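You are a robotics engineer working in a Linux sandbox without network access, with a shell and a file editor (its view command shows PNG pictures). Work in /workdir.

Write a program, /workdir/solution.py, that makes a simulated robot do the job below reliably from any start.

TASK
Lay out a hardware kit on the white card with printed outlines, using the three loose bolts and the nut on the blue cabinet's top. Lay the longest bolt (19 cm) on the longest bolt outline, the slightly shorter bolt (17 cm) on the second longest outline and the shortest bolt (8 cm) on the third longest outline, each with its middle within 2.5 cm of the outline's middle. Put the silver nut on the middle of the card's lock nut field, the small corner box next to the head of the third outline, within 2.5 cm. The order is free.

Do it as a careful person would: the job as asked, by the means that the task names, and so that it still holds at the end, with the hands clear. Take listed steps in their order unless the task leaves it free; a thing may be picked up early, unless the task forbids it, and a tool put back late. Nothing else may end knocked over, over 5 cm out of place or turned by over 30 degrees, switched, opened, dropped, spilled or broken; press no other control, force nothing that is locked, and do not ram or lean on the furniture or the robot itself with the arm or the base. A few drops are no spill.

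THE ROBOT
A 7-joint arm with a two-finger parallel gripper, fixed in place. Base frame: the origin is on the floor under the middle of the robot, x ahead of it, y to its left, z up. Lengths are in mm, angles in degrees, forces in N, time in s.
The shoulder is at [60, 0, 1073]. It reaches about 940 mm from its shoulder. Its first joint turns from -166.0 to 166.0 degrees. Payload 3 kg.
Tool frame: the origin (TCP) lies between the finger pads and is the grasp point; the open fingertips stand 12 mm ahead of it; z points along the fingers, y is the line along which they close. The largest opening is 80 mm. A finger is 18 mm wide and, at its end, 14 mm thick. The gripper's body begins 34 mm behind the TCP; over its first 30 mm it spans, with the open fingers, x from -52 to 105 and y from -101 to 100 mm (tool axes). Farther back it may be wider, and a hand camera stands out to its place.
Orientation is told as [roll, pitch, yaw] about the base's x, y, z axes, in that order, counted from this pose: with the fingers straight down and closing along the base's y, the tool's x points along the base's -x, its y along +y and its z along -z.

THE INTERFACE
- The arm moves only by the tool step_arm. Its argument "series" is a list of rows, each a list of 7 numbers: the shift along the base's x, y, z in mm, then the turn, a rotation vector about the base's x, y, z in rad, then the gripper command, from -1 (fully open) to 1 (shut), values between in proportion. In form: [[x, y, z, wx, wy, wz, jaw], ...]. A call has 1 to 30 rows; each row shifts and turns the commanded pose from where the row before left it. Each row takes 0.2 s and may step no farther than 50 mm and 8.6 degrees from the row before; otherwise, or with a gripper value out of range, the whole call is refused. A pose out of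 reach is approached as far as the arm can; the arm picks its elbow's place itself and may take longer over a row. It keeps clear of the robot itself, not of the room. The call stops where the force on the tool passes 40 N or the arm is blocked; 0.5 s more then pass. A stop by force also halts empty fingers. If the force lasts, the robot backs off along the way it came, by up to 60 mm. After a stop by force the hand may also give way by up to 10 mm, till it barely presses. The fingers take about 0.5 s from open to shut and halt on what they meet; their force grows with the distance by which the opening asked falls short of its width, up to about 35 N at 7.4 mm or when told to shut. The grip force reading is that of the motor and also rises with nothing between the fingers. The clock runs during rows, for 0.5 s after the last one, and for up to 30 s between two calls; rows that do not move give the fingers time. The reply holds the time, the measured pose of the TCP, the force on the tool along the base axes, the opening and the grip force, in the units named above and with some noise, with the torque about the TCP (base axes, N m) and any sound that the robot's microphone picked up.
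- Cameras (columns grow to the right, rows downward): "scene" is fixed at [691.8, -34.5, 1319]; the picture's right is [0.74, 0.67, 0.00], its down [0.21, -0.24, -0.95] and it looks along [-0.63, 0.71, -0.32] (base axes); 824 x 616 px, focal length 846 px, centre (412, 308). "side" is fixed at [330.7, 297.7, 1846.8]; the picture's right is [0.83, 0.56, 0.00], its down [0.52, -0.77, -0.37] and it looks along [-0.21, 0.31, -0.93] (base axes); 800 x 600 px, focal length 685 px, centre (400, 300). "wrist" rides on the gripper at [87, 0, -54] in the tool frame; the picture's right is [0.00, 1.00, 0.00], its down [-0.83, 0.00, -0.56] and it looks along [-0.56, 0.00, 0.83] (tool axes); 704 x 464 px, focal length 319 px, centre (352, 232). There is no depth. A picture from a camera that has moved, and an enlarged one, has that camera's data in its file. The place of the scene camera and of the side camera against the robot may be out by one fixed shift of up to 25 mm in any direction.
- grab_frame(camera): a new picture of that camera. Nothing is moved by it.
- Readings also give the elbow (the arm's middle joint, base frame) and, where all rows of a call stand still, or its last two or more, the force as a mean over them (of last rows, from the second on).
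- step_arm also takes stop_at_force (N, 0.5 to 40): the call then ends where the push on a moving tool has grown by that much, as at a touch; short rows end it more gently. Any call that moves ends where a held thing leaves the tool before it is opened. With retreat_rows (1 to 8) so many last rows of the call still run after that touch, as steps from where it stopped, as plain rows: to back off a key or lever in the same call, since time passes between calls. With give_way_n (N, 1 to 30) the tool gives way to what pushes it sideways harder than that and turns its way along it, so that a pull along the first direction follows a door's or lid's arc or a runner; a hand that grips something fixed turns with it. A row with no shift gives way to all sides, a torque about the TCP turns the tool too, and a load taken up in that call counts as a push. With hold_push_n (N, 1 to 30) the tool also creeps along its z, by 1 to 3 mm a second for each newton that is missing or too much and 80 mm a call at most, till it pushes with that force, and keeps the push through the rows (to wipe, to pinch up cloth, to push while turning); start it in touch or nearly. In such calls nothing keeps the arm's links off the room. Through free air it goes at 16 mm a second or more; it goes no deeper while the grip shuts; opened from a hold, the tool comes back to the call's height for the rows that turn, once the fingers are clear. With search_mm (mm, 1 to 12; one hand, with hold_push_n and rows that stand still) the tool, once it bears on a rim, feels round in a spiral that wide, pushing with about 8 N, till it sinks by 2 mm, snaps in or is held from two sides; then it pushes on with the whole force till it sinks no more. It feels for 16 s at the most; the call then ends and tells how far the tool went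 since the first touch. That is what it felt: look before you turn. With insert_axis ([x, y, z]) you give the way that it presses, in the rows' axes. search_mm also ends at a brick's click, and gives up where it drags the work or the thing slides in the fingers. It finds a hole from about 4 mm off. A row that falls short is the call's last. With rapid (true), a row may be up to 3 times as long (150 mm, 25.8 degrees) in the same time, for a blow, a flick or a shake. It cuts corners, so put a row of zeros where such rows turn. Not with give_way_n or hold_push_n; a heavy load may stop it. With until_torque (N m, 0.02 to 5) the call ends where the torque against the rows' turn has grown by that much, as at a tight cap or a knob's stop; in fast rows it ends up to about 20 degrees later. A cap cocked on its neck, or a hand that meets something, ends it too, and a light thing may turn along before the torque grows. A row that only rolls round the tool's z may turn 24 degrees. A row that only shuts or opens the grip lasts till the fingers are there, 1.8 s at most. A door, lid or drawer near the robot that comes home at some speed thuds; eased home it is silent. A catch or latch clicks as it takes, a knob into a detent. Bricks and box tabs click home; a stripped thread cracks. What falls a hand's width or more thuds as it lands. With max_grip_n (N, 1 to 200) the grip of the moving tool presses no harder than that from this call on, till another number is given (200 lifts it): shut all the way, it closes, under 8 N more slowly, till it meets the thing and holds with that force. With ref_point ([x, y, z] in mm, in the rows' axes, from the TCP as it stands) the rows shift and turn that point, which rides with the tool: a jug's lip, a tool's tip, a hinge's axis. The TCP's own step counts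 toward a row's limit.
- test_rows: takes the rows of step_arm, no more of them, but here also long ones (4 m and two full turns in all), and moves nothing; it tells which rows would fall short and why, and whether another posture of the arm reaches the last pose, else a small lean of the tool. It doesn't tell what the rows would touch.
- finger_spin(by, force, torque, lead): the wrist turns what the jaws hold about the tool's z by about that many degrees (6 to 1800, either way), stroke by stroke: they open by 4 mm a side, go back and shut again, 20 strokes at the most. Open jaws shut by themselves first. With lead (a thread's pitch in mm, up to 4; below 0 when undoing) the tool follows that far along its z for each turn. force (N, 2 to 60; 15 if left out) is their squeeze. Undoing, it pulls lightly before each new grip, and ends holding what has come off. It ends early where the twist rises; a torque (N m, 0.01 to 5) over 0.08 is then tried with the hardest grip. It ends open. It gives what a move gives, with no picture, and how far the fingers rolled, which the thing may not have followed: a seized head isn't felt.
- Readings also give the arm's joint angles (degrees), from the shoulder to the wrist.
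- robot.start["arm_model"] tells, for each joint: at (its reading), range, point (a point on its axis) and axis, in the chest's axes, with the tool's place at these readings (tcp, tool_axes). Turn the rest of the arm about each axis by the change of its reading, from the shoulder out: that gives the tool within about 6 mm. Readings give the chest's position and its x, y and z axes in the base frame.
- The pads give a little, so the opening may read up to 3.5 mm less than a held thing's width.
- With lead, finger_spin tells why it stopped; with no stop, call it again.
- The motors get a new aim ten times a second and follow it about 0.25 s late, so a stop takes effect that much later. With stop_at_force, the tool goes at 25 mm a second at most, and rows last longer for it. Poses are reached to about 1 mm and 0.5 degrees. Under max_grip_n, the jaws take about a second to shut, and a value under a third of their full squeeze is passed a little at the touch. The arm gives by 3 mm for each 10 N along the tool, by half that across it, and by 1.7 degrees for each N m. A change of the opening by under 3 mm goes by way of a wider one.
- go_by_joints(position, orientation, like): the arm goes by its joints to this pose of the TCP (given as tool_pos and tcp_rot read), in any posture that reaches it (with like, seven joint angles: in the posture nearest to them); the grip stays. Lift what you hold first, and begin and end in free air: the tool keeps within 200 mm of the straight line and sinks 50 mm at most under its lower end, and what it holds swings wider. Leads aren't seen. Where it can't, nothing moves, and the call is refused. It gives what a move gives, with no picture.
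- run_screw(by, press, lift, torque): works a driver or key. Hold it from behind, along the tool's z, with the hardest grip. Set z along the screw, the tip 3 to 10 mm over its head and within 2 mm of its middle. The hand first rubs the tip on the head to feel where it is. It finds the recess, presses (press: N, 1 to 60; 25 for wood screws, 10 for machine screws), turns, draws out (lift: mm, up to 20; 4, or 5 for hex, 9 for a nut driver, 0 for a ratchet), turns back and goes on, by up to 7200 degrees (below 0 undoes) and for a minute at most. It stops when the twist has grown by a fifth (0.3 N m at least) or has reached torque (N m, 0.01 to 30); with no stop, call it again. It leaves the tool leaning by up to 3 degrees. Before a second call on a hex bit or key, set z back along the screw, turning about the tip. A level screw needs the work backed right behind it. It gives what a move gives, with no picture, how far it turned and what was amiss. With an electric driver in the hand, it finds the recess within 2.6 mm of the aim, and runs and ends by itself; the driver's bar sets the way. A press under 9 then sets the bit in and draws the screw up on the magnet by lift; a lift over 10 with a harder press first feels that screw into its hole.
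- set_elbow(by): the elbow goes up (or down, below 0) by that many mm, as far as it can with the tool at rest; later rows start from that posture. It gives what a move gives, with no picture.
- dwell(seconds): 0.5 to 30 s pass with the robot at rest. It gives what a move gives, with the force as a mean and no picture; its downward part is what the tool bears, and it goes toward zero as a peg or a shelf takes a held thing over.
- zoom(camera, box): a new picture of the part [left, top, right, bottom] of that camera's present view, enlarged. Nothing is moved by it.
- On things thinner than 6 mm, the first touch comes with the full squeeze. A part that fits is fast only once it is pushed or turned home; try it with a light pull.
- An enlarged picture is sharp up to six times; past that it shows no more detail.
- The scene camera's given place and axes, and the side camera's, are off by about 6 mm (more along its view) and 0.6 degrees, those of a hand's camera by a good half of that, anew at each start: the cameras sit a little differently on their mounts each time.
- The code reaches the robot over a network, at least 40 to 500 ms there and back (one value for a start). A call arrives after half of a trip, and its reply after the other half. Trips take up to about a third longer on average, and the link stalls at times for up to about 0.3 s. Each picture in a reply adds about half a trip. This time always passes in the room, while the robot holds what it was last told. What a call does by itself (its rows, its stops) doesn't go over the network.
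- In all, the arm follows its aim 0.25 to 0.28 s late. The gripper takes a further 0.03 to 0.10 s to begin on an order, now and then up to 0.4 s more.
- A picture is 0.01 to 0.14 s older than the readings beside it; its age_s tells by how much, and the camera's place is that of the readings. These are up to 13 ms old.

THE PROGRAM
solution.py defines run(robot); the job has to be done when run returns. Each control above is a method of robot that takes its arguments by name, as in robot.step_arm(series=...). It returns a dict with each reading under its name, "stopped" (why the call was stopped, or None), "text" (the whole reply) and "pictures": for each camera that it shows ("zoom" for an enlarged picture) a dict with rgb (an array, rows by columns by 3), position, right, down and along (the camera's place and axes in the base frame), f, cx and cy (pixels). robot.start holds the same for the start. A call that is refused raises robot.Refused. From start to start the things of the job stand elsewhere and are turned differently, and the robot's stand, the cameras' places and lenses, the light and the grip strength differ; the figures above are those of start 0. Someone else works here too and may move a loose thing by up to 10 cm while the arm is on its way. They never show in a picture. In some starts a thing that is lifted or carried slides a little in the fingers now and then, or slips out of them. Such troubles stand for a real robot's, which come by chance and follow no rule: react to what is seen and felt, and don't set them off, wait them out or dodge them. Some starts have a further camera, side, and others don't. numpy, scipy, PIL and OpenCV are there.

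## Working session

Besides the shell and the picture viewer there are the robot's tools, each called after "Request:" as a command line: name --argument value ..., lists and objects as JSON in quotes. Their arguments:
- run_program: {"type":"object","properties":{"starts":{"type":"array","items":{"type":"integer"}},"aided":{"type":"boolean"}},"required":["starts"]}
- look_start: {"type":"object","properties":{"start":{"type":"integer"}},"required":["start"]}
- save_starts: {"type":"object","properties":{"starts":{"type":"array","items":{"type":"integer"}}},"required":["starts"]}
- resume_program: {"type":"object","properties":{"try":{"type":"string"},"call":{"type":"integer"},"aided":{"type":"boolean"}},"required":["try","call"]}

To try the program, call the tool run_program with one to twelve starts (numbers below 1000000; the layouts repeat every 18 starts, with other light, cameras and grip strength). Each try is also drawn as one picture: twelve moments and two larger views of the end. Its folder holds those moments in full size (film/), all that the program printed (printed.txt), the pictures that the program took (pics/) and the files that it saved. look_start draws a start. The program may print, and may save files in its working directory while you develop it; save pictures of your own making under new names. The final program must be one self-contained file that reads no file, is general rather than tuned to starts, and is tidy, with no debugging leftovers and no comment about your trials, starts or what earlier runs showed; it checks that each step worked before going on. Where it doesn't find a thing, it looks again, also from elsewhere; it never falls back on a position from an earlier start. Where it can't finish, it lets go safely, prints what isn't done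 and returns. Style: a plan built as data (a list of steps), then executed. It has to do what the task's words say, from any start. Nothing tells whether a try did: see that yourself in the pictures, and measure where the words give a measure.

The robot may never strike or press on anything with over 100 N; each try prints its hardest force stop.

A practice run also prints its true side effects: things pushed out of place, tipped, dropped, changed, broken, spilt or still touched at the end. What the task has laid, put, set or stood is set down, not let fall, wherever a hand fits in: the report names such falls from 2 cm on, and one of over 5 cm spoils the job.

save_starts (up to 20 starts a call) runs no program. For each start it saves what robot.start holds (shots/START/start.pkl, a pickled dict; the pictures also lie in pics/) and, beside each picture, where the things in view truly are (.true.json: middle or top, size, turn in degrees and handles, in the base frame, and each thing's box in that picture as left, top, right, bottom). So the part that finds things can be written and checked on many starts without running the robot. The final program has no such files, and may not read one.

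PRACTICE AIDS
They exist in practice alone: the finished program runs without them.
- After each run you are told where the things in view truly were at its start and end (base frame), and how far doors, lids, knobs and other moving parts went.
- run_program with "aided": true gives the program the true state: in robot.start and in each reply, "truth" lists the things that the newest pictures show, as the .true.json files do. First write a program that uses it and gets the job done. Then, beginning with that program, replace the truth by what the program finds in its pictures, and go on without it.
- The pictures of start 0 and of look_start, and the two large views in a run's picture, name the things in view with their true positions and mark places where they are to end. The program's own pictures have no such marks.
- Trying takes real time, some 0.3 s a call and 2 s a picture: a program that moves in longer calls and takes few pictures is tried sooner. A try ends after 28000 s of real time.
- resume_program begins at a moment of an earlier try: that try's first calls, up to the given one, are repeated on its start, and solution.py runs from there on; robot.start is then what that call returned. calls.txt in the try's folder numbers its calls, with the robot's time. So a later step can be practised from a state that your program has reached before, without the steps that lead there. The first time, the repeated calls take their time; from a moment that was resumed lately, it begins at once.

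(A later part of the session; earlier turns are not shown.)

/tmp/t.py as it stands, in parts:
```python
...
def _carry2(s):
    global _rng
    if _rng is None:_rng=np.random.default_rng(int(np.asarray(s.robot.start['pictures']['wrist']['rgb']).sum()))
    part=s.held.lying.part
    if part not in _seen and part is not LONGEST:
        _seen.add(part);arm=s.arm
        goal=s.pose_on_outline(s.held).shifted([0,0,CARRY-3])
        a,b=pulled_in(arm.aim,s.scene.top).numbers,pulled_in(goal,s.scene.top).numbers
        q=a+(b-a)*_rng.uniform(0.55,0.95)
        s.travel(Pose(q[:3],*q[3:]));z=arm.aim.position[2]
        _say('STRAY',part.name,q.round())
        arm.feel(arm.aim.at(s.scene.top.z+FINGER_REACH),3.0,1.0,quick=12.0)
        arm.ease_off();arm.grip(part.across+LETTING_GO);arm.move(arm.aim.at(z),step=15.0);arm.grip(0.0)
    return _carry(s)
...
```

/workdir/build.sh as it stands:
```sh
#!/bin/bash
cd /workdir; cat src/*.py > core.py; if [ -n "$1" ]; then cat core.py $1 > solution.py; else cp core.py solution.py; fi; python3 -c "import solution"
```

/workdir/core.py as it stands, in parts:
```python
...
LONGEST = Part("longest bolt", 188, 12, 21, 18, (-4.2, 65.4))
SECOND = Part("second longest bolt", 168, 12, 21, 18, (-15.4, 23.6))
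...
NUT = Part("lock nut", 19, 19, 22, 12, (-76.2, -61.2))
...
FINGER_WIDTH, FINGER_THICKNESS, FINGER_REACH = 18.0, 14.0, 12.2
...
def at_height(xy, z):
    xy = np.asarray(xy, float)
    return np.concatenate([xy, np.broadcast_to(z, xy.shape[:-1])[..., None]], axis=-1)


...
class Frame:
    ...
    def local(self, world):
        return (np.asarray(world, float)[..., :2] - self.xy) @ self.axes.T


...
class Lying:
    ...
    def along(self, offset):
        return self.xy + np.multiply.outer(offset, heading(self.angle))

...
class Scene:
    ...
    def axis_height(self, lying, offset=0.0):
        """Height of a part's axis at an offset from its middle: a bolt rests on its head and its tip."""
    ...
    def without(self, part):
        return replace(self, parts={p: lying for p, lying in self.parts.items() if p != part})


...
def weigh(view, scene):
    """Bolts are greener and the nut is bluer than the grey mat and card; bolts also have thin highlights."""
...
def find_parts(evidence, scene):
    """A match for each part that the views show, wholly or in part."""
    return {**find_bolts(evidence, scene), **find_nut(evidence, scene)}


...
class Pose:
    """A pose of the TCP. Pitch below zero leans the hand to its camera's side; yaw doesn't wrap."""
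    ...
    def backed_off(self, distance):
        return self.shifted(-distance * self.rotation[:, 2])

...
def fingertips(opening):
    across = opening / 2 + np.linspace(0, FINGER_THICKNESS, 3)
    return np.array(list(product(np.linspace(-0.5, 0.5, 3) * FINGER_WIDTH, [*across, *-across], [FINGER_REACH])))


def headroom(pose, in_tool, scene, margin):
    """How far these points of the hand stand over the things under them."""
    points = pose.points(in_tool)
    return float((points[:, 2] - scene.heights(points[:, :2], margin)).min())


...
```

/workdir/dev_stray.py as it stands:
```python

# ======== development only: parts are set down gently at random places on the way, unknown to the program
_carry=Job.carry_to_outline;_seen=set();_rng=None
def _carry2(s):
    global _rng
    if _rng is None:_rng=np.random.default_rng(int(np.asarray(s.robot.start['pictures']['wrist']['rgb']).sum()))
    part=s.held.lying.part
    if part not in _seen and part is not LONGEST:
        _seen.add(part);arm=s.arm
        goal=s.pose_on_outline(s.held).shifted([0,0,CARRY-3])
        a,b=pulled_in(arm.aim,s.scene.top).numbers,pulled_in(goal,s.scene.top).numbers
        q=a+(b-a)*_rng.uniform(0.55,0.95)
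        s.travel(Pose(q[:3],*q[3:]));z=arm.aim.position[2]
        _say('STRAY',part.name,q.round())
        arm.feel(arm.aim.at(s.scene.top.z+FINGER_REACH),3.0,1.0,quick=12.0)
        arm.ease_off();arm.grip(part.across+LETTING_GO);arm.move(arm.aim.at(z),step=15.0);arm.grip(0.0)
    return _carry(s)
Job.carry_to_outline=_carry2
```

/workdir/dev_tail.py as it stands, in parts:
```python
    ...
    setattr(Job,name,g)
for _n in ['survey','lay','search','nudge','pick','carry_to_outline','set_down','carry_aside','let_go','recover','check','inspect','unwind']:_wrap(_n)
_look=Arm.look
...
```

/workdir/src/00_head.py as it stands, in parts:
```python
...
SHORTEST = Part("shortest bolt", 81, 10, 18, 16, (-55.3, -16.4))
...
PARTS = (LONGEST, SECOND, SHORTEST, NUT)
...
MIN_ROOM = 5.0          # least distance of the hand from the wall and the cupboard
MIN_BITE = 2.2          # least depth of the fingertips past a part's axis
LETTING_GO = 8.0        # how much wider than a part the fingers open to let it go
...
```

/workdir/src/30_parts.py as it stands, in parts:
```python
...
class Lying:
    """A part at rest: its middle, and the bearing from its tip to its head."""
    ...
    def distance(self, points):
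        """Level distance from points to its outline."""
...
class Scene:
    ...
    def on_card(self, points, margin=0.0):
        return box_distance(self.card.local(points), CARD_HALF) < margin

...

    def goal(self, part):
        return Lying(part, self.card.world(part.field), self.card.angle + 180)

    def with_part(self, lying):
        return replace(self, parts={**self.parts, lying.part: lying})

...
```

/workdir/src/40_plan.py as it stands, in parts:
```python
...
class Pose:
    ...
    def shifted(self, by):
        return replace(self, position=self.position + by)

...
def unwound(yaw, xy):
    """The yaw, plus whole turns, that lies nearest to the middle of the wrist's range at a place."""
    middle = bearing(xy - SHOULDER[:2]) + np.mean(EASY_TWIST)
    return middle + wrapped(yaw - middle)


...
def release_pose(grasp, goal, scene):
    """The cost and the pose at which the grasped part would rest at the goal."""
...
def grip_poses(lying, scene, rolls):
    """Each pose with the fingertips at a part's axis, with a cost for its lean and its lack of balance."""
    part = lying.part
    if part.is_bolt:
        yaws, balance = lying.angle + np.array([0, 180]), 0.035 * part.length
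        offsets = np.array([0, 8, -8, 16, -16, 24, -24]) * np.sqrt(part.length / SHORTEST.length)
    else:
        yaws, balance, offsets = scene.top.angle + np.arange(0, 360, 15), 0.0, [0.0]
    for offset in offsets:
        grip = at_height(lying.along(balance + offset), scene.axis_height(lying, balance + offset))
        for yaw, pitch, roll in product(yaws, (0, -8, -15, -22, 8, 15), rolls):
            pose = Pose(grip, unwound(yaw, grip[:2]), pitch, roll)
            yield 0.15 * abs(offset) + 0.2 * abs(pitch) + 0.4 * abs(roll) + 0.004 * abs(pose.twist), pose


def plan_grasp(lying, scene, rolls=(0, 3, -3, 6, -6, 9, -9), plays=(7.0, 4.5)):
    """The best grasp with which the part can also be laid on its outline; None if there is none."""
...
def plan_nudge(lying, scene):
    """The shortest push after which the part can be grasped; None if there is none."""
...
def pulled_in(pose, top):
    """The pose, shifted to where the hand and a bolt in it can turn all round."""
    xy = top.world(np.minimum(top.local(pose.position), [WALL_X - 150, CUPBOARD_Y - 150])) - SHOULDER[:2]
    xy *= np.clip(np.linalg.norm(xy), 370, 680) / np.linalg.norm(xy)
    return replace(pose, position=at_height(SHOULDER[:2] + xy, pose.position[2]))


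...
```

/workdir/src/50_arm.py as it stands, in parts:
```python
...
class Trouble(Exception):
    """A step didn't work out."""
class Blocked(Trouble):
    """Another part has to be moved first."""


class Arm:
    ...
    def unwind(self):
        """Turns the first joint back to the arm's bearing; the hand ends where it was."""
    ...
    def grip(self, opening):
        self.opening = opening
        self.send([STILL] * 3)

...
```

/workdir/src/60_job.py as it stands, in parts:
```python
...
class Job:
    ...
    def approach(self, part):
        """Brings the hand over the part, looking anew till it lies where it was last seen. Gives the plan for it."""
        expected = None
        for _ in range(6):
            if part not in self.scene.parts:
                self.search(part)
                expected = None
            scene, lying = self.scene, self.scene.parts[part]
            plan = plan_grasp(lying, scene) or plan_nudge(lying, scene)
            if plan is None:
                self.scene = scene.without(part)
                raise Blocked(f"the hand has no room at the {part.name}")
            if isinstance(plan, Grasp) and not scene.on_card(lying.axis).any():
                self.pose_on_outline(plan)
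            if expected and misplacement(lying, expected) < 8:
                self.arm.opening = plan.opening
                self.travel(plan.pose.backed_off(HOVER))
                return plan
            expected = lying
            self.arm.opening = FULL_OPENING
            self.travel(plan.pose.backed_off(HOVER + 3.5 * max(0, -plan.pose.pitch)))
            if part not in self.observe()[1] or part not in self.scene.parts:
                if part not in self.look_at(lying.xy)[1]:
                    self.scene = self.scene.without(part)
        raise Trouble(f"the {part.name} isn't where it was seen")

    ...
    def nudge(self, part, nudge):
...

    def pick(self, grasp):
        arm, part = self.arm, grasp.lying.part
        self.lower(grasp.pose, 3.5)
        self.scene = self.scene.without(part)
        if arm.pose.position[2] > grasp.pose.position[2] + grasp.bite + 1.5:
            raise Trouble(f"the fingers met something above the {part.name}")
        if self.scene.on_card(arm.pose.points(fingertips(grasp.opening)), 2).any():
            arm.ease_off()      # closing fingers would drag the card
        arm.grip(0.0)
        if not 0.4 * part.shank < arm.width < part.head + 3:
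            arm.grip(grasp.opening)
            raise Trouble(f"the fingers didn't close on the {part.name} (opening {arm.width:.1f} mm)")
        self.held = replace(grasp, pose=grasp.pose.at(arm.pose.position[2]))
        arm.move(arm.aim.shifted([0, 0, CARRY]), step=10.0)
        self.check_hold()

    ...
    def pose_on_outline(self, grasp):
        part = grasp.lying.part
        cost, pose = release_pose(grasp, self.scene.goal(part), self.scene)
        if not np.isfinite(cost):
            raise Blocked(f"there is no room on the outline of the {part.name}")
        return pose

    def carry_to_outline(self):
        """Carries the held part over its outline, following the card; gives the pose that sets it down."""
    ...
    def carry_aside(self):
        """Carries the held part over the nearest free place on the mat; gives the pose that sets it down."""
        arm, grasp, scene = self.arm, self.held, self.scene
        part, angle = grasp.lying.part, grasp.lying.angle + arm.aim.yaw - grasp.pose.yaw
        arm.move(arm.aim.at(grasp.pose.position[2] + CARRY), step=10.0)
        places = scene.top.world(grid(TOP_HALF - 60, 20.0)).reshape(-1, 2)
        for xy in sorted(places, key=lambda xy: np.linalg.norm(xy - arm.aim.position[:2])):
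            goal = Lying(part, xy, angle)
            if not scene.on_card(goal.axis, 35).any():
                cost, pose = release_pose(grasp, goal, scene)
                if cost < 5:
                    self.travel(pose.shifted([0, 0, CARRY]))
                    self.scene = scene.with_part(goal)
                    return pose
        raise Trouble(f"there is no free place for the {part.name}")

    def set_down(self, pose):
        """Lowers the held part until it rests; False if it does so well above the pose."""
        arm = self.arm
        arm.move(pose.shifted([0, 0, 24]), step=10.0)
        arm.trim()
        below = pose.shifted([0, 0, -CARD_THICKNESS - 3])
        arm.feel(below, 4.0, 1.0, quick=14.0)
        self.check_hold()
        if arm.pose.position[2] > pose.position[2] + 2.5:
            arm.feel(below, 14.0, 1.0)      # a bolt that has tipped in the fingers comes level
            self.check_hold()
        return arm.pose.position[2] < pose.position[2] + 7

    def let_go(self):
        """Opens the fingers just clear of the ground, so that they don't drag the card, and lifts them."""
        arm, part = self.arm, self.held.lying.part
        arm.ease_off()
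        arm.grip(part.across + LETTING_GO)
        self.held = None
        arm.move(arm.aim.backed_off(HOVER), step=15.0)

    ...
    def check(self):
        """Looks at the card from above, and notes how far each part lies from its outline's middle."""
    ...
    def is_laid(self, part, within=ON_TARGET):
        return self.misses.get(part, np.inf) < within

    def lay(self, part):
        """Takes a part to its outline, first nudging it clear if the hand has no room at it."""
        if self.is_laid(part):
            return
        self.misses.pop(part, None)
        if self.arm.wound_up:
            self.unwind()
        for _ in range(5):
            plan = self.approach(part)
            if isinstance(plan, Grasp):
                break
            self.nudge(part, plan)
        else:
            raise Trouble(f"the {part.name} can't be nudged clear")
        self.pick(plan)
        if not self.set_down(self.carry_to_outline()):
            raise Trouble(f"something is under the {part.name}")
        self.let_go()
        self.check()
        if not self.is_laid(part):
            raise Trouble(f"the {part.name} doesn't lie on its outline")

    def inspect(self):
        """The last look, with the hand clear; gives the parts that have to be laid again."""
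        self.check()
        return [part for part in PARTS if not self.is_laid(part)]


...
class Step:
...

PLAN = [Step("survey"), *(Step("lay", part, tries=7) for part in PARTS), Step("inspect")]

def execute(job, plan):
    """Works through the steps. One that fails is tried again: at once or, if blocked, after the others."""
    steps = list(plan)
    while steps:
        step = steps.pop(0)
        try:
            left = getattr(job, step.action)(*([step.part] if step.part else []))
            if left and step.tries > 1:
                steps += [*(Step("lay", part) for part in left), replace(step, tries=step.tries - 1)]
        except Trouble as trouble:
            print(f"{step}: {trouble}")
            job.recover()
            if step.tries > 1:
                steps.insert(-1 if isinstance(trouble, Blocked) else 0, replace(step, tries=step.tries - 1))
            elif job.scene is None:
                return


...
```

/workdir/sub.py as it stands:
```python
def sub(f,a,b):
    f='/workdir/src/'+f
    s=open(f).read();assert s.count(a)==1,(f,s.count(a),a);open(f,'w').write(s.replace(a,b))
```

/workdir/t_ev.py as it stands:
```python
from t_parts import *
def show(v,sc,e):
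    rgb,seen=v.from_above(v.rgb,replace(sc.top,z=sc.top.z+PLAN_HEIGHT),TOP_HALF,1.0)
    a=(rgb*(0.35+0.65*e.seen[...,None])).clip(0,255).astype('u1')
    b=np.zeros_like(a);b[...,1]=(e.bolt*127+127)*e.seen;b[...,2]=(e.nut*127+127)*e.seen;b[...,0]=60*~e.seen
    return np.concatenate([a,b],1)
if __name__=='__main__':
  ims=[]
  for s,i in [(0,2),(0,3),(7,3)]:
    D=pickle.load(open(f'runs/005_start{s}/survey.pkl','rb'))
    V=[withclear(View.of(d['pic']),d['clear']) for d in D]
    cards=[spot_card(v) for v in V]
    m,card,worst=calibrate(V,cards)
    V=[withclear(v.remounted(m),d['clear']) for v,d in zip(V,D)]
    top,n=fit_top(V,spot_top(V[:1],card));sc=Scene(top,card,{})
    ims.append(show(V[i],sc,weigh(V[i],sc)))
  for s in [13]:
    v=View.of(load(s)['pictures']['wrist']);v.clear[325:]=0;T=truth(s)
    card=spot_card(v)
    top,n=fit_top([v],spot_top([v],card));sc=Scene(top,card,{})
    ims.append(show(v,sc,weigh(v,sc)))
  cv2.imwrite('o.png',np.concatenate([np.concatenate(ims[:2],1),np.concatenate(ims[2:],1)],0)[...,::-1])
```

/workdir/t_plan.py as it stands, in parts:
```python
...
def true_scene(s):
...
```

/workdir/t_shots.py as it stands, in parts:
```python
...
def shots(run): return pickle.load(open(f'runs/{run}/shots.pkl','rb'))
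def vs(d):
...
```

```bash
cd /workdir && grep -v "^    step" runs/016_start22/dev.txt | cut -c1-220 | tail -62 | head -24; grep -v "^    step" runs/016_start25/dev.txt | cut -c1-220 | sed -n '9,36p'; cat > t_x.py <<'EOF'
from t_shots import *
ims=[]
for run,i in (('016_start22',-1),('016_start25',9)):
    v,sc=vs(shots(run)[i]);ims.append(cv2.resize(v.rgb[40:340,130:580].astype(np.uint8),(900,600),interpolation=cv2.INTER_CUBIC))
cv2.imwrite('o.png',np.concatenate(ims,1)[...,::-1])
EOF
python t_x.py
```

```text
recover
check
  obs#21 2.7s card [-0.2 -0. ] | long e-0.4,0.1,-1 f0.86 s1.00 SURE | shor e-0.4,-0.4,-1 f0.89 s1.00 SURE | seco e-0.2,0.1,-1 f0.92 s1.00 SURE | lock e2.0,-0.8,0 f0.82 s1.00 SURE
lay lock nut
  TROUBLE in lay the hand has no room at the lock nut
recover
check
  obs#22 2.7s card [-0.2 -0. ] | long e-0.4,0.1,-1 f0.86 s1.00 SURE | shor e-0.5,-0.4,-1 f0.89 s1.00 SURE | seco e-0.3,0.1,-1 f0.92 s1.00 SURE | lock e2.0,-0.6,0 f0.82 s1.00 SURE
lay lock nut
  TROUBLE in lay the hand has no room at the lock nut
recover
check
  obs#23 2.6s card [-0.2 -0. ] | long e-0.4,0.1,-1 f0.86 s1.00 SURE | shor e-0.5,-0.4,-1 f0.89 s1.00 SURE | seco e-0.1,0.1,-1 f0.92 s1.00 SURE | lock e1.8,-0.9,0 f0.82 s1.00 SURE
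lay lock nut
  TROUBLE in lay the hand has no room at the lock nut
recover
check
  obs#24 2.6s card [-0.2 -0. ] | long e-0.4,0.0,-1 f0.86 s1.00 SURE | shor e-0.4,-0.4,-1 f0.89 s1.00 SURE | seco e-0.4,0.1,-1 f0.92 s1.00 SURE | lock e2.1,-0.8,0 f0.83 s1.00 SURE
lay lock nut
  TROUBLE in lay the hand has no room at the lock nut
recover
check
  obs#25 2.7s card [-0.2 -0. ] | long e-0.4,0.1,-1 f0.86 s1.00 SURE | shor e-0.4,-0.4,-1 f0.89 s1.00 SURE | seco e-0.2,0.1,-1 f0.92 s1.00 SURE | lock e2.0,-0.8,0 f0.81 s1.00 SURE
inspect
  obs#8 0.8s card [-0.3  1.2] | lock e-0.1,0.6,-0 f0.92 s0.72
set_down [389.4 510.  975.5 -45.1   0.    0. ] room 110
let_go
check
  obs#9 3.0s card [-1.4  0.1] | long e-0.3,-1.4,-0 f0.81 s1.00 SURE | seco e2.1,-9.4,-7 f0.91 s0.26 | shor e0.8,0.9,0 f0.90 s1.00 SURE | lock e-0.6,-0.9,-0 f0.96 s1.00 SURE
lay second longest bolt
  obs#10 1.5s card  | long e204.6,123.4,90 f0.98 s0.90 | seco e2.0,0.5,-0 f0.98 s0.91
pick [616.9 438.6 972.8  45.    0.    0. ] open 26.0 bite 7.1 room 45 stretch 630
STRAY second longest bolt [ 428.  460. 1011.  -15.    0.   -0.]
carry_to_outline
  TROUBLE in carry_to_outline the second longest bolt slipped out of the fingers
  TROUBLE in lay the second longest bolt slipped out of the fingers
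recover
check
  obs#11 2.7s card [-1.2  0.5] | seco e3.4,5.5,-177 f0.94 s1.00 SURE | long e-0.3,-1.3,-0 f0.83 s1.00 SURE | shor e0.8,0.6,1 f0.90 s1.00 SURE | lock e-0.3,-1.1,-0 f0.97 s1.00 SURE
lay second longest bolt
  TROUBLE in lay the hand has no room at the second longest bolt
recover
check
  obs#12 3.1s card [-1.   0.1] | seco e5.6,5.6,-177 f0.94 s1.00 SURE | long e-0.4,-1.4,-0 f0.82 s1.00 SURE | shor e1.2,0.6,1 f0.89 s1.00 SURE | lock e-0.1,-1.0,-0 f0.96 s1.00 SURE
lay shortest bolt
  obs#13 1.4s card  | shor e0.7,0.4,0 f0.87 s1.00 SURE
pick [188.2 561.2 972.8 135.    0.    0. ] open 24.0 bite 6.1 room 220 stretch 499
STRAY shortest bolt [ 283.  495. 1010.  -21.    0.   -0.]
carry_to_outline
  TROUBLE in carry_to_outline the shortest bolt slipped out of the fingers
  TROUBLE in lay the shortest bolt slipped out of the fingers
recover
```

View /workdir/o.png

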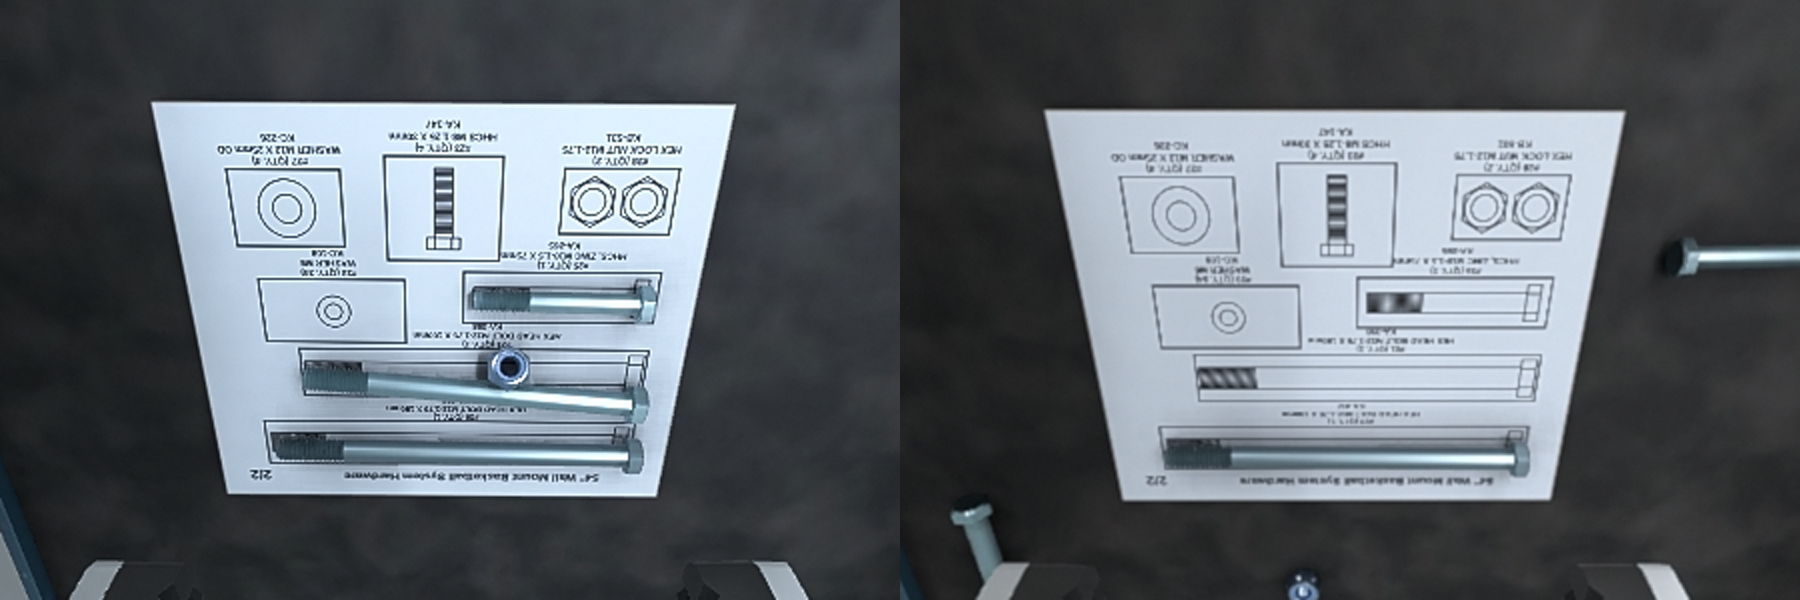

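```bash
cd /workdir && cat t_plan.py; cat > t_x.py <<'EOF'
from t_shots import *
ims=[]
for run,i in (('016_start25',11),('016_start25',14)):
    v,sc=vs(shots(run)[i]);ims.append(cv2.resize(v.rgb[40:340,130:580].astype(np.uint8),(750,500),interpolation=cv2.INTER_CUBIC))
cv2.imwrite('o.png',np.concatenate(ims,1)[...,::-1])
EOF
python t_x.py;  grep -v "^    step" runs/016_start25/dev.txt | cut -c1-220 | sed -n '37,75p' | grep -v "^let_go\|^check\|^carry\|^set_down\|TROUBLE in carry"
```

```text
from core import *
from util import *
import time
NAMES={LONGEST:'counted extra long bolt',SECOND:'counted long bolt',SHORTEST:'spare medium bolt',NUT:'counted lock nut'}
MISSING={1:(465.5,100),2:(465.5,100),8:(515.5,100),14:(515.5,150),15:(566,150),16:(465.5,150)}
def true_scene(s):
    T=truth(s);f=T['next card long bolt field'];yaw=f['yaw']+90
    card=Frame(Frame(np.array(f['top'][:2]),f['yaw'],963).world(-np.array(SECOND.field)),f['yaw'],963.)
    if s in MISSING:
        v=View.of(load(s)['pictures']['side']);c=spot_card(v) or spot_card(View.of(load(s)['pictures']['scene']));t=spot_top([v],c)
        uv=Frame(np.zeros(2),yaw,0).local(t.xy-c.xy+card.xy)-[101,0];uv=np.array([round((uv[0]-16)/50)*50+16,round(uv[1]/50)*50])
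        c=Frame(np.zeros(2),yaw,0).world(uv)
    else:c=cabframe(s)[0]
    top=Frame(c+101.2*heading(yaw),yaw,960.)
    return Scene(top,card,{p:Lying(p,np.array(T[n]['centre'][:2]),T[n]['yaw']+180) for p,n in NAMES.items()})
if __name__=='__main__':
  for s in range(18):
    sc=true_scene(s);o=f'{s:2d}';t=time.time()
    for p in PARTS:
        l=sc.parts[p];g=plan_grasp(l,sc)
        if g:
            c,r=release_pose(g,sc.goal(p),sc)
            o+=f' | y{g.pose.yaw-sc.top.angle:.0f}>{r.yaw-sc.top.angle:.0f} p{g.pose.pitch} r{g.pose.roll} o{g.opening:.0f} b{g.bite:.1f} rm{g.pose.room(sc.top):.0f}'
        else:
            n=plan_nudge(l,sc);o+=f' | NUDGE '+(f'y{n.pose.yaw-sc.top.angle:.0f} p{n.pose.pitch} z{n.pose.position[2]:.1f} d{np.linalg.norm(n.shift):.0f} rm{n.pose.room(sc.top):.0f}' if n else f'NONE {sc.top.local(l.xy)}')
        sc=sc.with_part(sc.goal(p))
    print(o,f'{time.time()-t:.0f}s')
  obs#14 2.9s card [-1.1  0.5] | seco e1.0,0.5,-1 f0.95 s1.00 SURE | long e-0.3,-1.0,-0 f0.82 s1.00 SURE | shor e-0.3,-0.5,-0 f0.83 s1.00 SURE | lock e-0.9,-1.7,-0 f0.92 s1.00 SURE
lay shortest bolt
  obs#15 2.9s card [-0.7  0.1] | long e-0.3,-0.9,-0 f0.92 s0.50 | seco e-5.7,30.7,23 f0.72 s0.19 | shor e-1.0,-0.5,1 f0.91 s1.00 SURE
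pick [282.2 493.9 975.8 158.5   0.    0. ] open 24.0 bite 6.1 room 196 stretch 467
  obs#16 1.9s card [-0.1  0.2] | seco e-56.1,79.2,-34 f0.90 s0.73 | long e-0.3,-1.8,-1 f0.90 s0.67
  obs#17 2.4s card [-1.1  0.1] | long e-0.3,-1.2,-0 f0.82 s1.00 SURE | seco e1.2,0.3,0 f0.95 s1.00 SURE | shor e-0.1,-0.9,-1 f0.86 s1.00 SURE | lock e-1.6,-2.1,-0 f0.96 s1.00 SURE
lay lock nut
  obs#18 0.9s card  | seco e-60.9,83.5,148 f0.90 s0.46 | lock e-0.1,-1.1,-0 f0.94 s1.00 SURE
pick [480.1 557.1 972.8  60.    0.    0. ] open 36.0 bite 5.5 room 60 stretch 619
STRAY lock nut [ 307.  484. 1010.   60.   -0.   -0.]
  TROUBLE in lay the lock nut slipped out of the fingers
recover
  obs#19 2.3s card [-1.6  0.6] | long e-0.3,-1.4,-0 f0.82 s1.00 SURE | seco e0.9,0.4,0 f0.94 s1.00 SURE | shor e-0.7,-0.5,-0 f0.86 s1.00 SURE | lock e0.9,0.5,0 f0.86 s1.00 SURE
lay lock nut
  obs#20 2.2s card [-0.4  0.6] | long e-0.2,-0.8,-1 f0.87 s0.89 | seco e0.9,0.5,0 f0.96 s0.66 | shor e-0.3,-0.2,-1 f0.88 s1.00 SURE | lock e2.0,-0.1,0 f0.91 s1.00 SURE
pick [330.9 502.8 975.8  60.    0.    0. ] open 36.0 bite 5.5 room 204 stretch 495
  obs#21 1.2s card [-0.6  0.6] | shor e29.3,-1.4,-174 f0.54 s0.70
  obs#22 2.6s card [-1.1  0.3] | long e-0.1,-1.2,-0 f0.83 s1.00 SURE | seco e1.1,0.4,-1 f0.94 s1.00 SURE | shor e-0.3,-0.3,-1 f0.87 s1.00 SURE | lock e1.3,0.5,0 f0.82 s1.00 SURE
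lay second longest bolt
  obs#23 2.2s card [-1.5  0.7] | seco e1.2,0.1,-0 f0.95 s0.95 | long e-0.1,-1.3,-1 f0.87 s0.73
pick [419.4 425.1 975.8 -11.4   0.    0. ] open 26.0 bite 5.7 room 148 stretch 481
  obs#24 1.9s card [0.2 1.2] | shor e-0.3,1.2,1 f0.86 s0.78 | lock e-1.1,-0.0,0 f0.82 s1.00 SURE | long e-0.1,-0.8,-0 f0.89 s0.69
  obs#25 2.9s card [-1.6  0.4] | seco e-0.4,-1.0,-0 f0.91 s1.00 SURE | long e-0.3,-1.2,-0 f0.83 s1.00 SURE | shor e-0.4,-0.4,-1 f0.82 s1.00 SURE | lock e1.1,0.6,0 f0.80 s1.00 SURE
```

View /workdir/o.png

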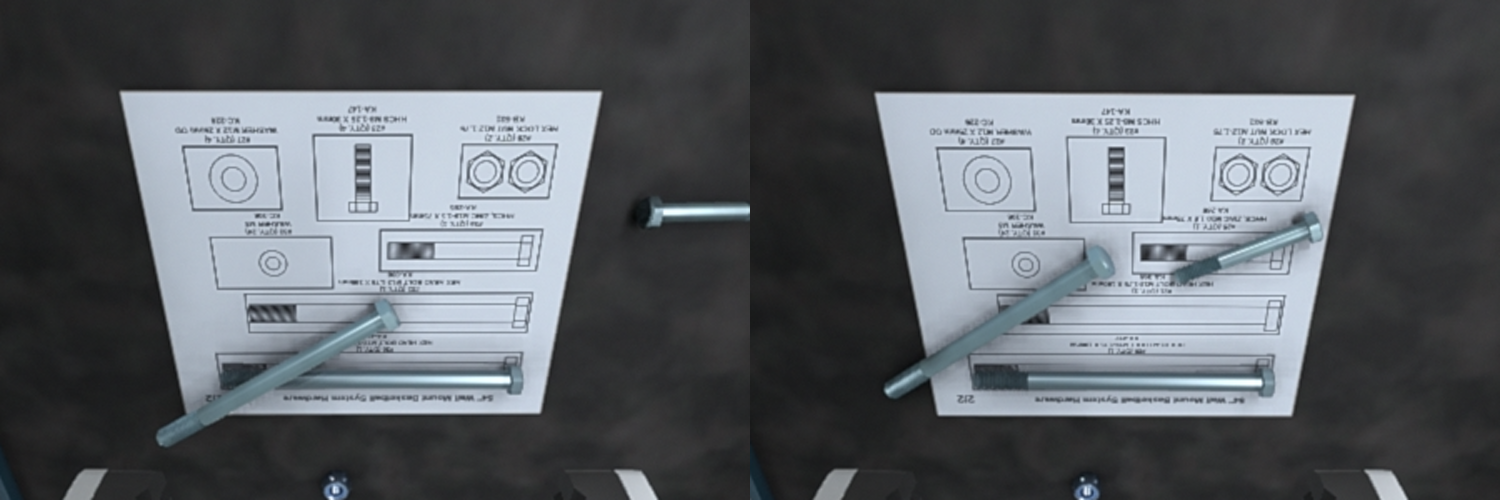

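```bash
cd /workdir && cat > t_x.py <<'EOF'
from t_shots import *
S=shots('016_start25');v,sc=vs(S[12]);print(sc.parts.keys())
v,sc=vs(S[11]);e=[weigh(v,sc)];M=find_parts(e,sc)
sc=replace(sc,parts={p:m.lying for p,m in M.items()})
for p,l in sc.parts.items():print(p.name,sc.card.local(l.xy).round(),round(l.angle-sc.card.angle))
print([(t['name'],t['centre'],t['yaw']) for t in S[11]['truth'] if 'long bolt' in t['name'] and 'centre' in t])
l=sc.parts[SECOND];o=sc.without(SECOND)
for off in range(-70,71,10):
    g=at_height(l.along(off),sc.axis_height(l,off));P=Pose(g,l.angle).backed_off(FINGER_REACH-4)
    print(off,[round(headroom(P,fingertips(op),o,3),1) for op in (26,21)],g[2].round(1))
EOF
python t_x.py
```

```text
dict_keys([Part(name='longest bolt', length=188, shank=12, head=21, height=18, field=(-4.2, 65.4)), Part(name='shortest bolt', length=81, shank=10, head=18, height=16, field=(-55.3, -16.4)), Part(name='lock nut', length=19, shank=19, head=22, height=12, field=(-76.2, -61.2))])
second longest bolt [56. 66.] 32
longest bolt [-4. 67.] -180
shortest bolt [-192.  -39.] 1
lock nut [ 20. 165.] -315
[('counted extra long bolt', [395.0, 506.0, 970.0], -45.0), ('counted long bolt', [431.0, 458.0, 980.0], -16.0)]
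-70 [2.0, 2.0] 969.1
-60 [-16.0, -16.0] 969.1
-50 [-16.0, -16.0] 969.1
-40 [-16.0, -16.0] 969.1
-30 [-16.0, -16.0] 969.1
-20 [-16.0, -16.0] 969.1
-10 [-16.0, -16.0] 969.1
0 [-16.0, -16.0] 969.1
10 [-16.0, -16.0] 969.1
20 [-16.0, -16.0] 969.1
30 [-16.0, -16.0] 969.1
40 [-16.0, -16.0] 969.1
50 [2.0, 2.0] 969.1
60 [2.0, 2.0] 969.1
70 [2.0, 2.0] 969.1
```

```bash
cd /workdir && python - <<'EOF'
from sub import sub
sub('40_plan.py','''        offsets = np.array([0, 8, -8, 16, -16, 24, -24]) * np.sqrt(part.length / SHORTEST.length)
''','''        offsets = np.array([0, 8, -8, 16, -16, 24, -24, 35, -35]) * np.sqrt(part.length / SHORTEST.length)
        offsets = offsets[np.abs(balance + offsets) < part.length / 2 - 12]
''')
sub('40_plan.py','''        for yaw, pitch, roll in product(yaws, (0, -8, -15, -22, 8, 15), rolls):
            pose = Pose(grip, unwound(yaw, grip[:2]), pitch, roll)
            yield 0.15 * abs(offset) + 0.2 * abs(pitch) + 0.4 * abs(roll) + 0.004 * abs(pose.twist), pose
''','''        imbalance = 0.15 * abs(offset) + max(0, abs(offset) - 40)
        for yaw, pitch, roll in product(yaws, (0, -8, -15, -22, 8, 15), rolls):
            pose = Pose(grip, unwound(yaw, grip[:2]), pitch, roll)
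            yield imbalance + 0.2 * abs(pitch) + 0.4 * abs(roll) + 0.004 * abs(pose.twist), pose
''')
sub('30_parts.py','''    def goal(self, part):''','''    def neighbour(self, lying):
        """The nearest other part, if it leaves too little room for a finger beside this place."""
        gaps = {part: other.distance(lying.axis).min() for part, other in self.without(lying.part).parts.items()}
        return min((part for part in gaps if gaps[part] < FINGER_ROOM), key=gaps.get, default=None)

    def goal(self, part):''')
sub('00_head.py','''MIN_BITE = 2.2 ''','''FINGER_ROOM = 40.0      # what an open finger needs beside a part's axis
MIN_BITE = 2.2 ''')
sub('50_arm.py','''    """Another part has to be moved first."""
''','''    """There is no room; by is the part in the way, if it is one."""

    def __init__(self, message, by):
        super().__init__(message)
        self.by = by
''')
sub('60_job.py','''            if plan is None:
                self.scene = scene.without(part)
                raise Blocked(f"the hand has no room at the {part.name}")
            if isinstance(plan, Grasp) and not scene.on_card(lying.axis).any():
                self.pose_on_outline(plan)
''','''            if plan is None:
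                if not scene.neighbour(lying):
                    self.scene = scene.without(part)
                raise Blocked(f"the hand has no room at the {part.name}", scene.neighbour(lying))
''')
sub('60_job.py','''    def pick(self, grasp):''','''    def reach_for(self, part):
        """Brings the open fingers over a part, first nudging it clear if need be. Gives the grasp for it."""
        self.misses.pop(part, None)
        if self.arm.wound_up:
            self.unwind()
        for _ in range(5):
            plan = self.approach(part)
            if isinstance(plan, Grasp):
                return plan
            self.nudge(part, plan)
        raise Trouble(f"the {part.name} can't be nudged clear")

    def pick(self, grasp):''')
sub('60_job.py','''        part = grasp.lying.part
        cost, pose = release_pose(grasp, self.scene.goal(part), self.scene)
        if not np.isfinite(cost):
            raise Blocked(f"there is no room on the outline of the {part.name}")
''','''        goal = self.scene.goal(grasp.lying.part)
        cost, pose = release_pose(grasp, goal, self.scene)
        if not np.isfinite(cost):
            raise Blocked(f"there is no room on the outline of the {goal.part.name}", self.scene.neighbour(goal))
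''')
sub('60_job.py','''            if not scene.on_card(goal.axis, 35).any():''','''            if not scene.on_card(goal.axis, 35).any() and not scene.neighbour(goal):''')
sub('60_job.py','''        """Lowers the held part until it rests; False if it does so well above the pose."""''','''        """Lowers the held part until it rests."""''')
sub('60_job.py','''        return arm.pose.position[2] < pose.position[2] + 7
''','''        if arm.pose.position[2] > pose.position[2] + 7:
            raise Trouble(f"something is under the {self.held.lying.part.name}")
''')
s=open('src/60_job.py').read()
a=s.index('    def lay(self, part):');b=s.index('    def inspect(self):')
s=s[:a]+'''    def lay(self, part):
        """Takes a part to its outline."""
        if self.is_laid(part):
            return
        grasp = self.reach_for(part)
        self.pose_on_outline(grasp)     # the outline has to be free before the part is lifted
        self.pick(grasp)
        self.set_down(self.carry_to_outline())
        self.let_go()
        self.check()
        if not self.is_laid(part):
            raise Trouble(f"the {part.name} doesn't lie on its outline")

    def shift(self, part):
        """Takes a part that is in the way to a free place on the mat."""
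        self.pick(self.reach_for(part))
        self.set_down(self.carry_aside())
        self.let_go()
        self.check()

'''+s[b:]
open('src/60_job.py','w').write(s)
sub('60_job.py','''One that fails is tried again: at once or, if blocked, after the others."""''','''One that fails is tried again, once any part in its way is shifted."""''')
sub('60_job.py','''                steps.insert(-1 if isinstance(trouble, Blocked) else 0, replace(step, tries=step.tries - 1))
''','''                steps.insert(0, replace(step, tries=step.tries - 1))
                if isinstance(trouble, Blocked) and trouble.by:
                    steps.insert(0, Step("shift", trouble.by, tries=1))
''')
sub('60_job.py','''Step("inspect")]''','''Step("inspect", tries=4)]''')
s=open('dev_tail.py').read().replace("'unwind']","'unwind','shift']");open('dev_tail.py','w').write(s)
EOF
./build.sh
cat > t_order.py <<'EOF'
from t_plan import *
from multiprocessing import Pool
def one(s):
    out=[]
    for order in (PARTS,PARTS[::-1]):
        sc=true_scene(s);o=f'{s:2d}';laid=[];over=0
        for p in order:
            l=sc.parts[p];g=plan_grasp(l,sc);tag=''
            if not g:
                n=plan_nudge(l,sc)
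                if not n: o+=' | NONE';continue
                l=replace(l,xy=l.xy+n.shift[:2]*(1-6/np.linalg.norm(n.shift)));sc=sc.with_part(l);g=plan_grasp(l,sc);tag='N'
            c,r=release_pose(g,sc.goal(p),sc)
            W=[g.pose.numbers,pulled_in(g.pose,sc.top).numbers,pulled_in(r,sc.top).numbers,r.numbers]
            n=0
            for a,b in zip(W,W[1:]):
                k=int(max(np.linalg.norm((b-a)[:2])/25,abs(b[3]-a[3])/6))+1
                for q in np.linspace(a,b,k,endpoint=False):
                    m=Lying(p,q[:2],l.angle+q[3]-g.pose.yaw)
                    n+=any(sc.parts[x].distance(m.axis).min()<22 for x in sc.parts if x!=p and abs(sc.parts[x].part.length)>0)
            over+=n
            o+=f' | {tag}p{g.pose.pitch} r{g.pose.roll} o{g.opening:.0f} b{g.bite:.1f} d{np.linalg.norm(g.pose.position[:2]-l.xy):.0f} ov{n}'
            sc=sc.with_part(sc.goal(p))
        out.append((o,over))
    return out
if __name__=='__main__':
    R=Pool(2).map(one,range(18))
    for k in (0,1):
        for r in R:print(r[k][0])
        print(sum(r[k][1] for r in R))
EOF
time OMP_NUM_THREADS=1 python t_order.py
```

```text
 0 | Np0 r0 o26 b7.1 d7 ov7 | p0 r-3 o26 b4.8 d6 ov13 | p0 r0 o24 b6.1 d3 ov13 | p-8 r0 o36 b4.3 d1 ov8
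 1 | p0 r-3 o26 b5.5 d7 ov0 | p0 r0 o26 b7.1 d6 ov11 | Np0 r-3 o24 b4.8 d3 ov13 | p0 r0 o36 b5.5 d0 ov8
 2 | p0 r0 o26 b7.1 d7 ov0 | p0 r0 o26 b7.1 d6 ov11 | p0 r0 o24 b6.1 d3 ov9 | p0 r0 o36 b5.5 d0 ov7
 3 | p0 r0 o26 b7.1 d7 ov6 | p0 r0 o26 b7.1 d6 ov9 | p0 r0 o24 b6.1 d3 ov27 | p0 r0 o36 b5.5 d0 ov8
 4 | p-15 r0 o26 b4.9 d8 ov0 | p0 r3 o26 b5.5 d6 ov0 | p0 r-3 o24 b4.8 d3 ov24 | p-22 r0 o36 b2.3 d4 ov7
 5 | p0 r0 o26 b7.1 d7 ov0 | p0 r0 o26 b7.1 d6 ov11 | p0 r-3 o24 b3.7 d3 ov27 | p0 r0 o36 b5.5 d0 ov7
 6 | p0 r0 o26 b7.1 d7 ov1 | p0 r0 o26 b7.1 d6 ov11 | p0 r-3 o24 b4.0 d11 ov27 | p0 r0 o36 b5.5 d0 ov8
 7 | Np0 r0 o26 b7.1 d7 ov6 | p0 r0 o26 b7.1 d6 ov11 | p0 r0 o24 b6.1 d3 ov11 | p0 r0 o36 b5.5 d0 ov7
 8 | p0 r-3 o26 b5.2 d7 ov0 | p0 r0 o26 b7.1 d6 ov0 | p0 r0 o24 b6.1 d3 ov12 | p0 r0 o36 b5.5 d0 ov7
 9 | p0 r0 o26 b7.1 d7 ov0 | p0 r0 o26 b7.1 d6 ov12 | p0 r3 o24 b3.7 d3 ov27 | p-15 r0 o36 b3.3 d2 ov6
10 | p0 r0 o26 b7.1 d7 ov12 | p0 r0 o26 b7.1 d6 ov13 | p0 r0 o24 b6.1 d3 ov26 | p0 r0 o36 b5.5 d0 ov8
11 | p0 r0 o26 b7.1 d7 ov0 | p0 r0 o26 b7.1 d6 ov6 | Np0 r-3 o24 b5.3 d19 ov11 | p0 r0 o36 b5.5 d0 ov8
12 | p0 r0 o26 b7.1 d7 ov0 | p0 r0 o26 b7.1 d6 ov0 | Np0 r0 o24 b3.1 d3 ov31 | p-22 r0 o36 b2.3 d4 ov4
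13 | p0 r0 o26 b7.1 d7 ov0 | p0 r0 o26 b7.1 d6 ov8 | p0 r0 o24 b6.1 d3 ov9 | p0 r0 o36 b5.5 d0 ov7
14 | p0 r0 o26 b7.1 d7 ov2 | p0 r3 o26 b5.2 d6 ov13 | p0 r-3 o24 b4.1 d3 ov29 | p0 r0 o36 b5.5 d0 ov8
15 | p0 r0 o26 b7.1 d7 ov0 | p0 r0 o26 b7.1 d6 ov0 | p0 r-3 o24 b4.1 d3 ov30 | p0 r0 o36 b5.5 d0 ov9
16 | p0 r0 o26 b7.1 d7 ov2 | p0 r0 o26 b7.1 d6 ov11 | p0 r0 o24 b6.1 d3 ov10 | p0 r0 o36 b5.5 d0 ov7
17 | p0 r0 o26 b7.1 d7 ov0 | p0 r0 o26 b7.1 d6 ov11 | p0 r0 o24 b6.1 d3 ov26 | p0 r0 o36 b5.5 d0 ov7
680
 0 | p-8 r0 o36 b4.3 d1 ov0 | p0 r0 o24 b6.1 d3 ov0 | p0 r-3 o26 b4.8 d6 ov7 | Np0 r0 o26 b7.1 d7 ov8
 1 | p0 r0 o36 b5.5 d0 ov0 | Np0 r-3 o24 b4.8 d3 ov24 | p0 r0 o26 b7.1 d6 ov4 | p0 r-3 o26 b5.5 d7 ov9
 2 | p0 r0 o36 b5.5 d0 ov0 | p0 r0 o24 b6.1 d3 ov5 | p0 r0 o26 b7.1 d6 ov0 | p0 r0 o26 b7.1 d7 ov6
 3 | p0 r0 o36 b5.5 d0 ov0 | p0 r0 o24 b6.1 d3 ov0 | p0 r0 o26 b7.1 d6 ov5 | p0 r0 o26 b7.1 d7 ov2
 4 | p-22 r0 o36 b2.3 d4 ov0 | p0 r-3 o24 b4.8 d3 ov0 | p0 r3 o26 b5.5 d6 ov6 | p-15 r0 o26 b4.9 d8 ov6
 5 | p0 r0 o36 b5.5 d0 ov0 | p0 r-3 o24 b3.7 d3 ov0 | p0 r0 o26 b7.1 d6 ov0 | p0 r0 o26 b7.1 d7 ov13
 6 | p0 r0 o36 b5.5 d0 ov3 | p0 r-3 o24 b3.7 d3 ov0 | p0 r0 o26 b7.1 d6 ov0 | p0 r0 o26 b7.1 d7 ov3
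 7 | p0 r0 o36 b5.5 d0 ov0 | p0 r0 o24 b6.1 d3 ov0 | p0 r0 o26 b7.1 d6 ov0 | Np0 r0 o26 b7.1 d7 ov6
 8 | p0 r0 o36 b5.5 d0 ov0 | p0 r0 o24 b6.1 d3 ov25 | p0 r0 o26 b7.1 d6 ov5 | p0 r-3 o26 b5.2 d7 ov12
 9 | p-15 r0 o36 b3.3 d2 ov3 | p0 r3 o24 b3.7 d3 ov0 | p0 r0 o26 b7.1 d6 ov0 | p0 r0 o26 b7.1 d7 ov12
10 | p0 r0 o36 b5.5 d0 ov0 | p0 r0 o24 b6.1 d3 ov0 | p0 r0 o26 b7.1 d6 ov0 | p0 r0 o26 b7.1 d7 ov4
11 | p0 r0 o36 b5.5 d0 ov0 | Np0 r-3 o24 b5.3 d19 ov30 | p0 r0 o26 b7.1 d6 ov2 | p0 r0 o26 b7.1 d7 ov13
12 | p-22 r0 o36 b2.3 d4 ov0 | Np0 r0 o24 b3.1 d3 ov0 | p0 r0 o26 b7.1 d6 ov5 | p0 r0 o26 b7.1 d7 ov14
13 | p0 r0 o36 b5.5 d0 ov0 | p0 r0 o24 b6.1 d3 ov12 | p0 r0 o26 b7.1 d6 ov6 | p0 r0 o26 b7.1 d7 ov4
14 | p0 r0 o36 b5.5 d0 ov2 | p0 r-3 o24 b4.1 d3 ov0 | p0 r3 o26 b5.2 d6 ov7 | p0 r0 o26 b7.1 d7 ov13
15 | p0 r0 o36 b5.5 d0 ov0 | p0 r-3 o24 b4.1 d3 ov0 | p0 r0 o26 b7.1 d6 ov4 | p0 r0 o26 b7.1 d7 ov11
16 | p0 r0 o36 b5.5 d0 ov0 | p0 r0 o24 b6.1 d3 ov15 | p0 r0 o26 b7.1 d6 ov6 | p0 r0 o26 b7.1 d7 ov6
17 | p0 r0 o36 b5.5 d0 ov0 | p0 r0 o24 b6.1 d3 ov0 | p0 r0 o26 b7.1 d6 ov3 | p0 r0 o26 b7.1 d7 ov12
333
real	0m31.985s
user	0m55.504s
sys	0m0.426s
```

```bash
cd /workdir && python - <<'EOF'
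from sub import sub
sub('60_job.py','''PLAN = [Step("survey"), *(Step("lay", part, tries=7) for part in PARTS), Step("inspect", tries=4)]
''','''# From the card's front to its back, so that a part is seldom carried over those already laid.
PLAN = [
    Step("survey"),
    Step("lay", NUT, tries=6),
    Step("lay", SHORTEST, tries=6),
    Step("lay", SECOND, tries=6),
    Step("lay", LONGEST, tries=6),
    Step("inspect", tries=4),
]
''')
sub('60_job.py','''        return [part for part in PARTS if not self.is_laid(part)]''','''        return [part for part in reversed(PARTS) if not self.is_laid(part)]''')
EOF
sed -i 's/ and part is not LONGEST:/ and part is not NUT:/; s/_rng.uniform(0.55,0.95)/_rng.uniform(0.7,0.93)/' dev_stray.py
cat dev_tail.py dev_stray.py > /tmp/t.py; ./build.sh /tmp/t.py
```

```text
(no output)
```

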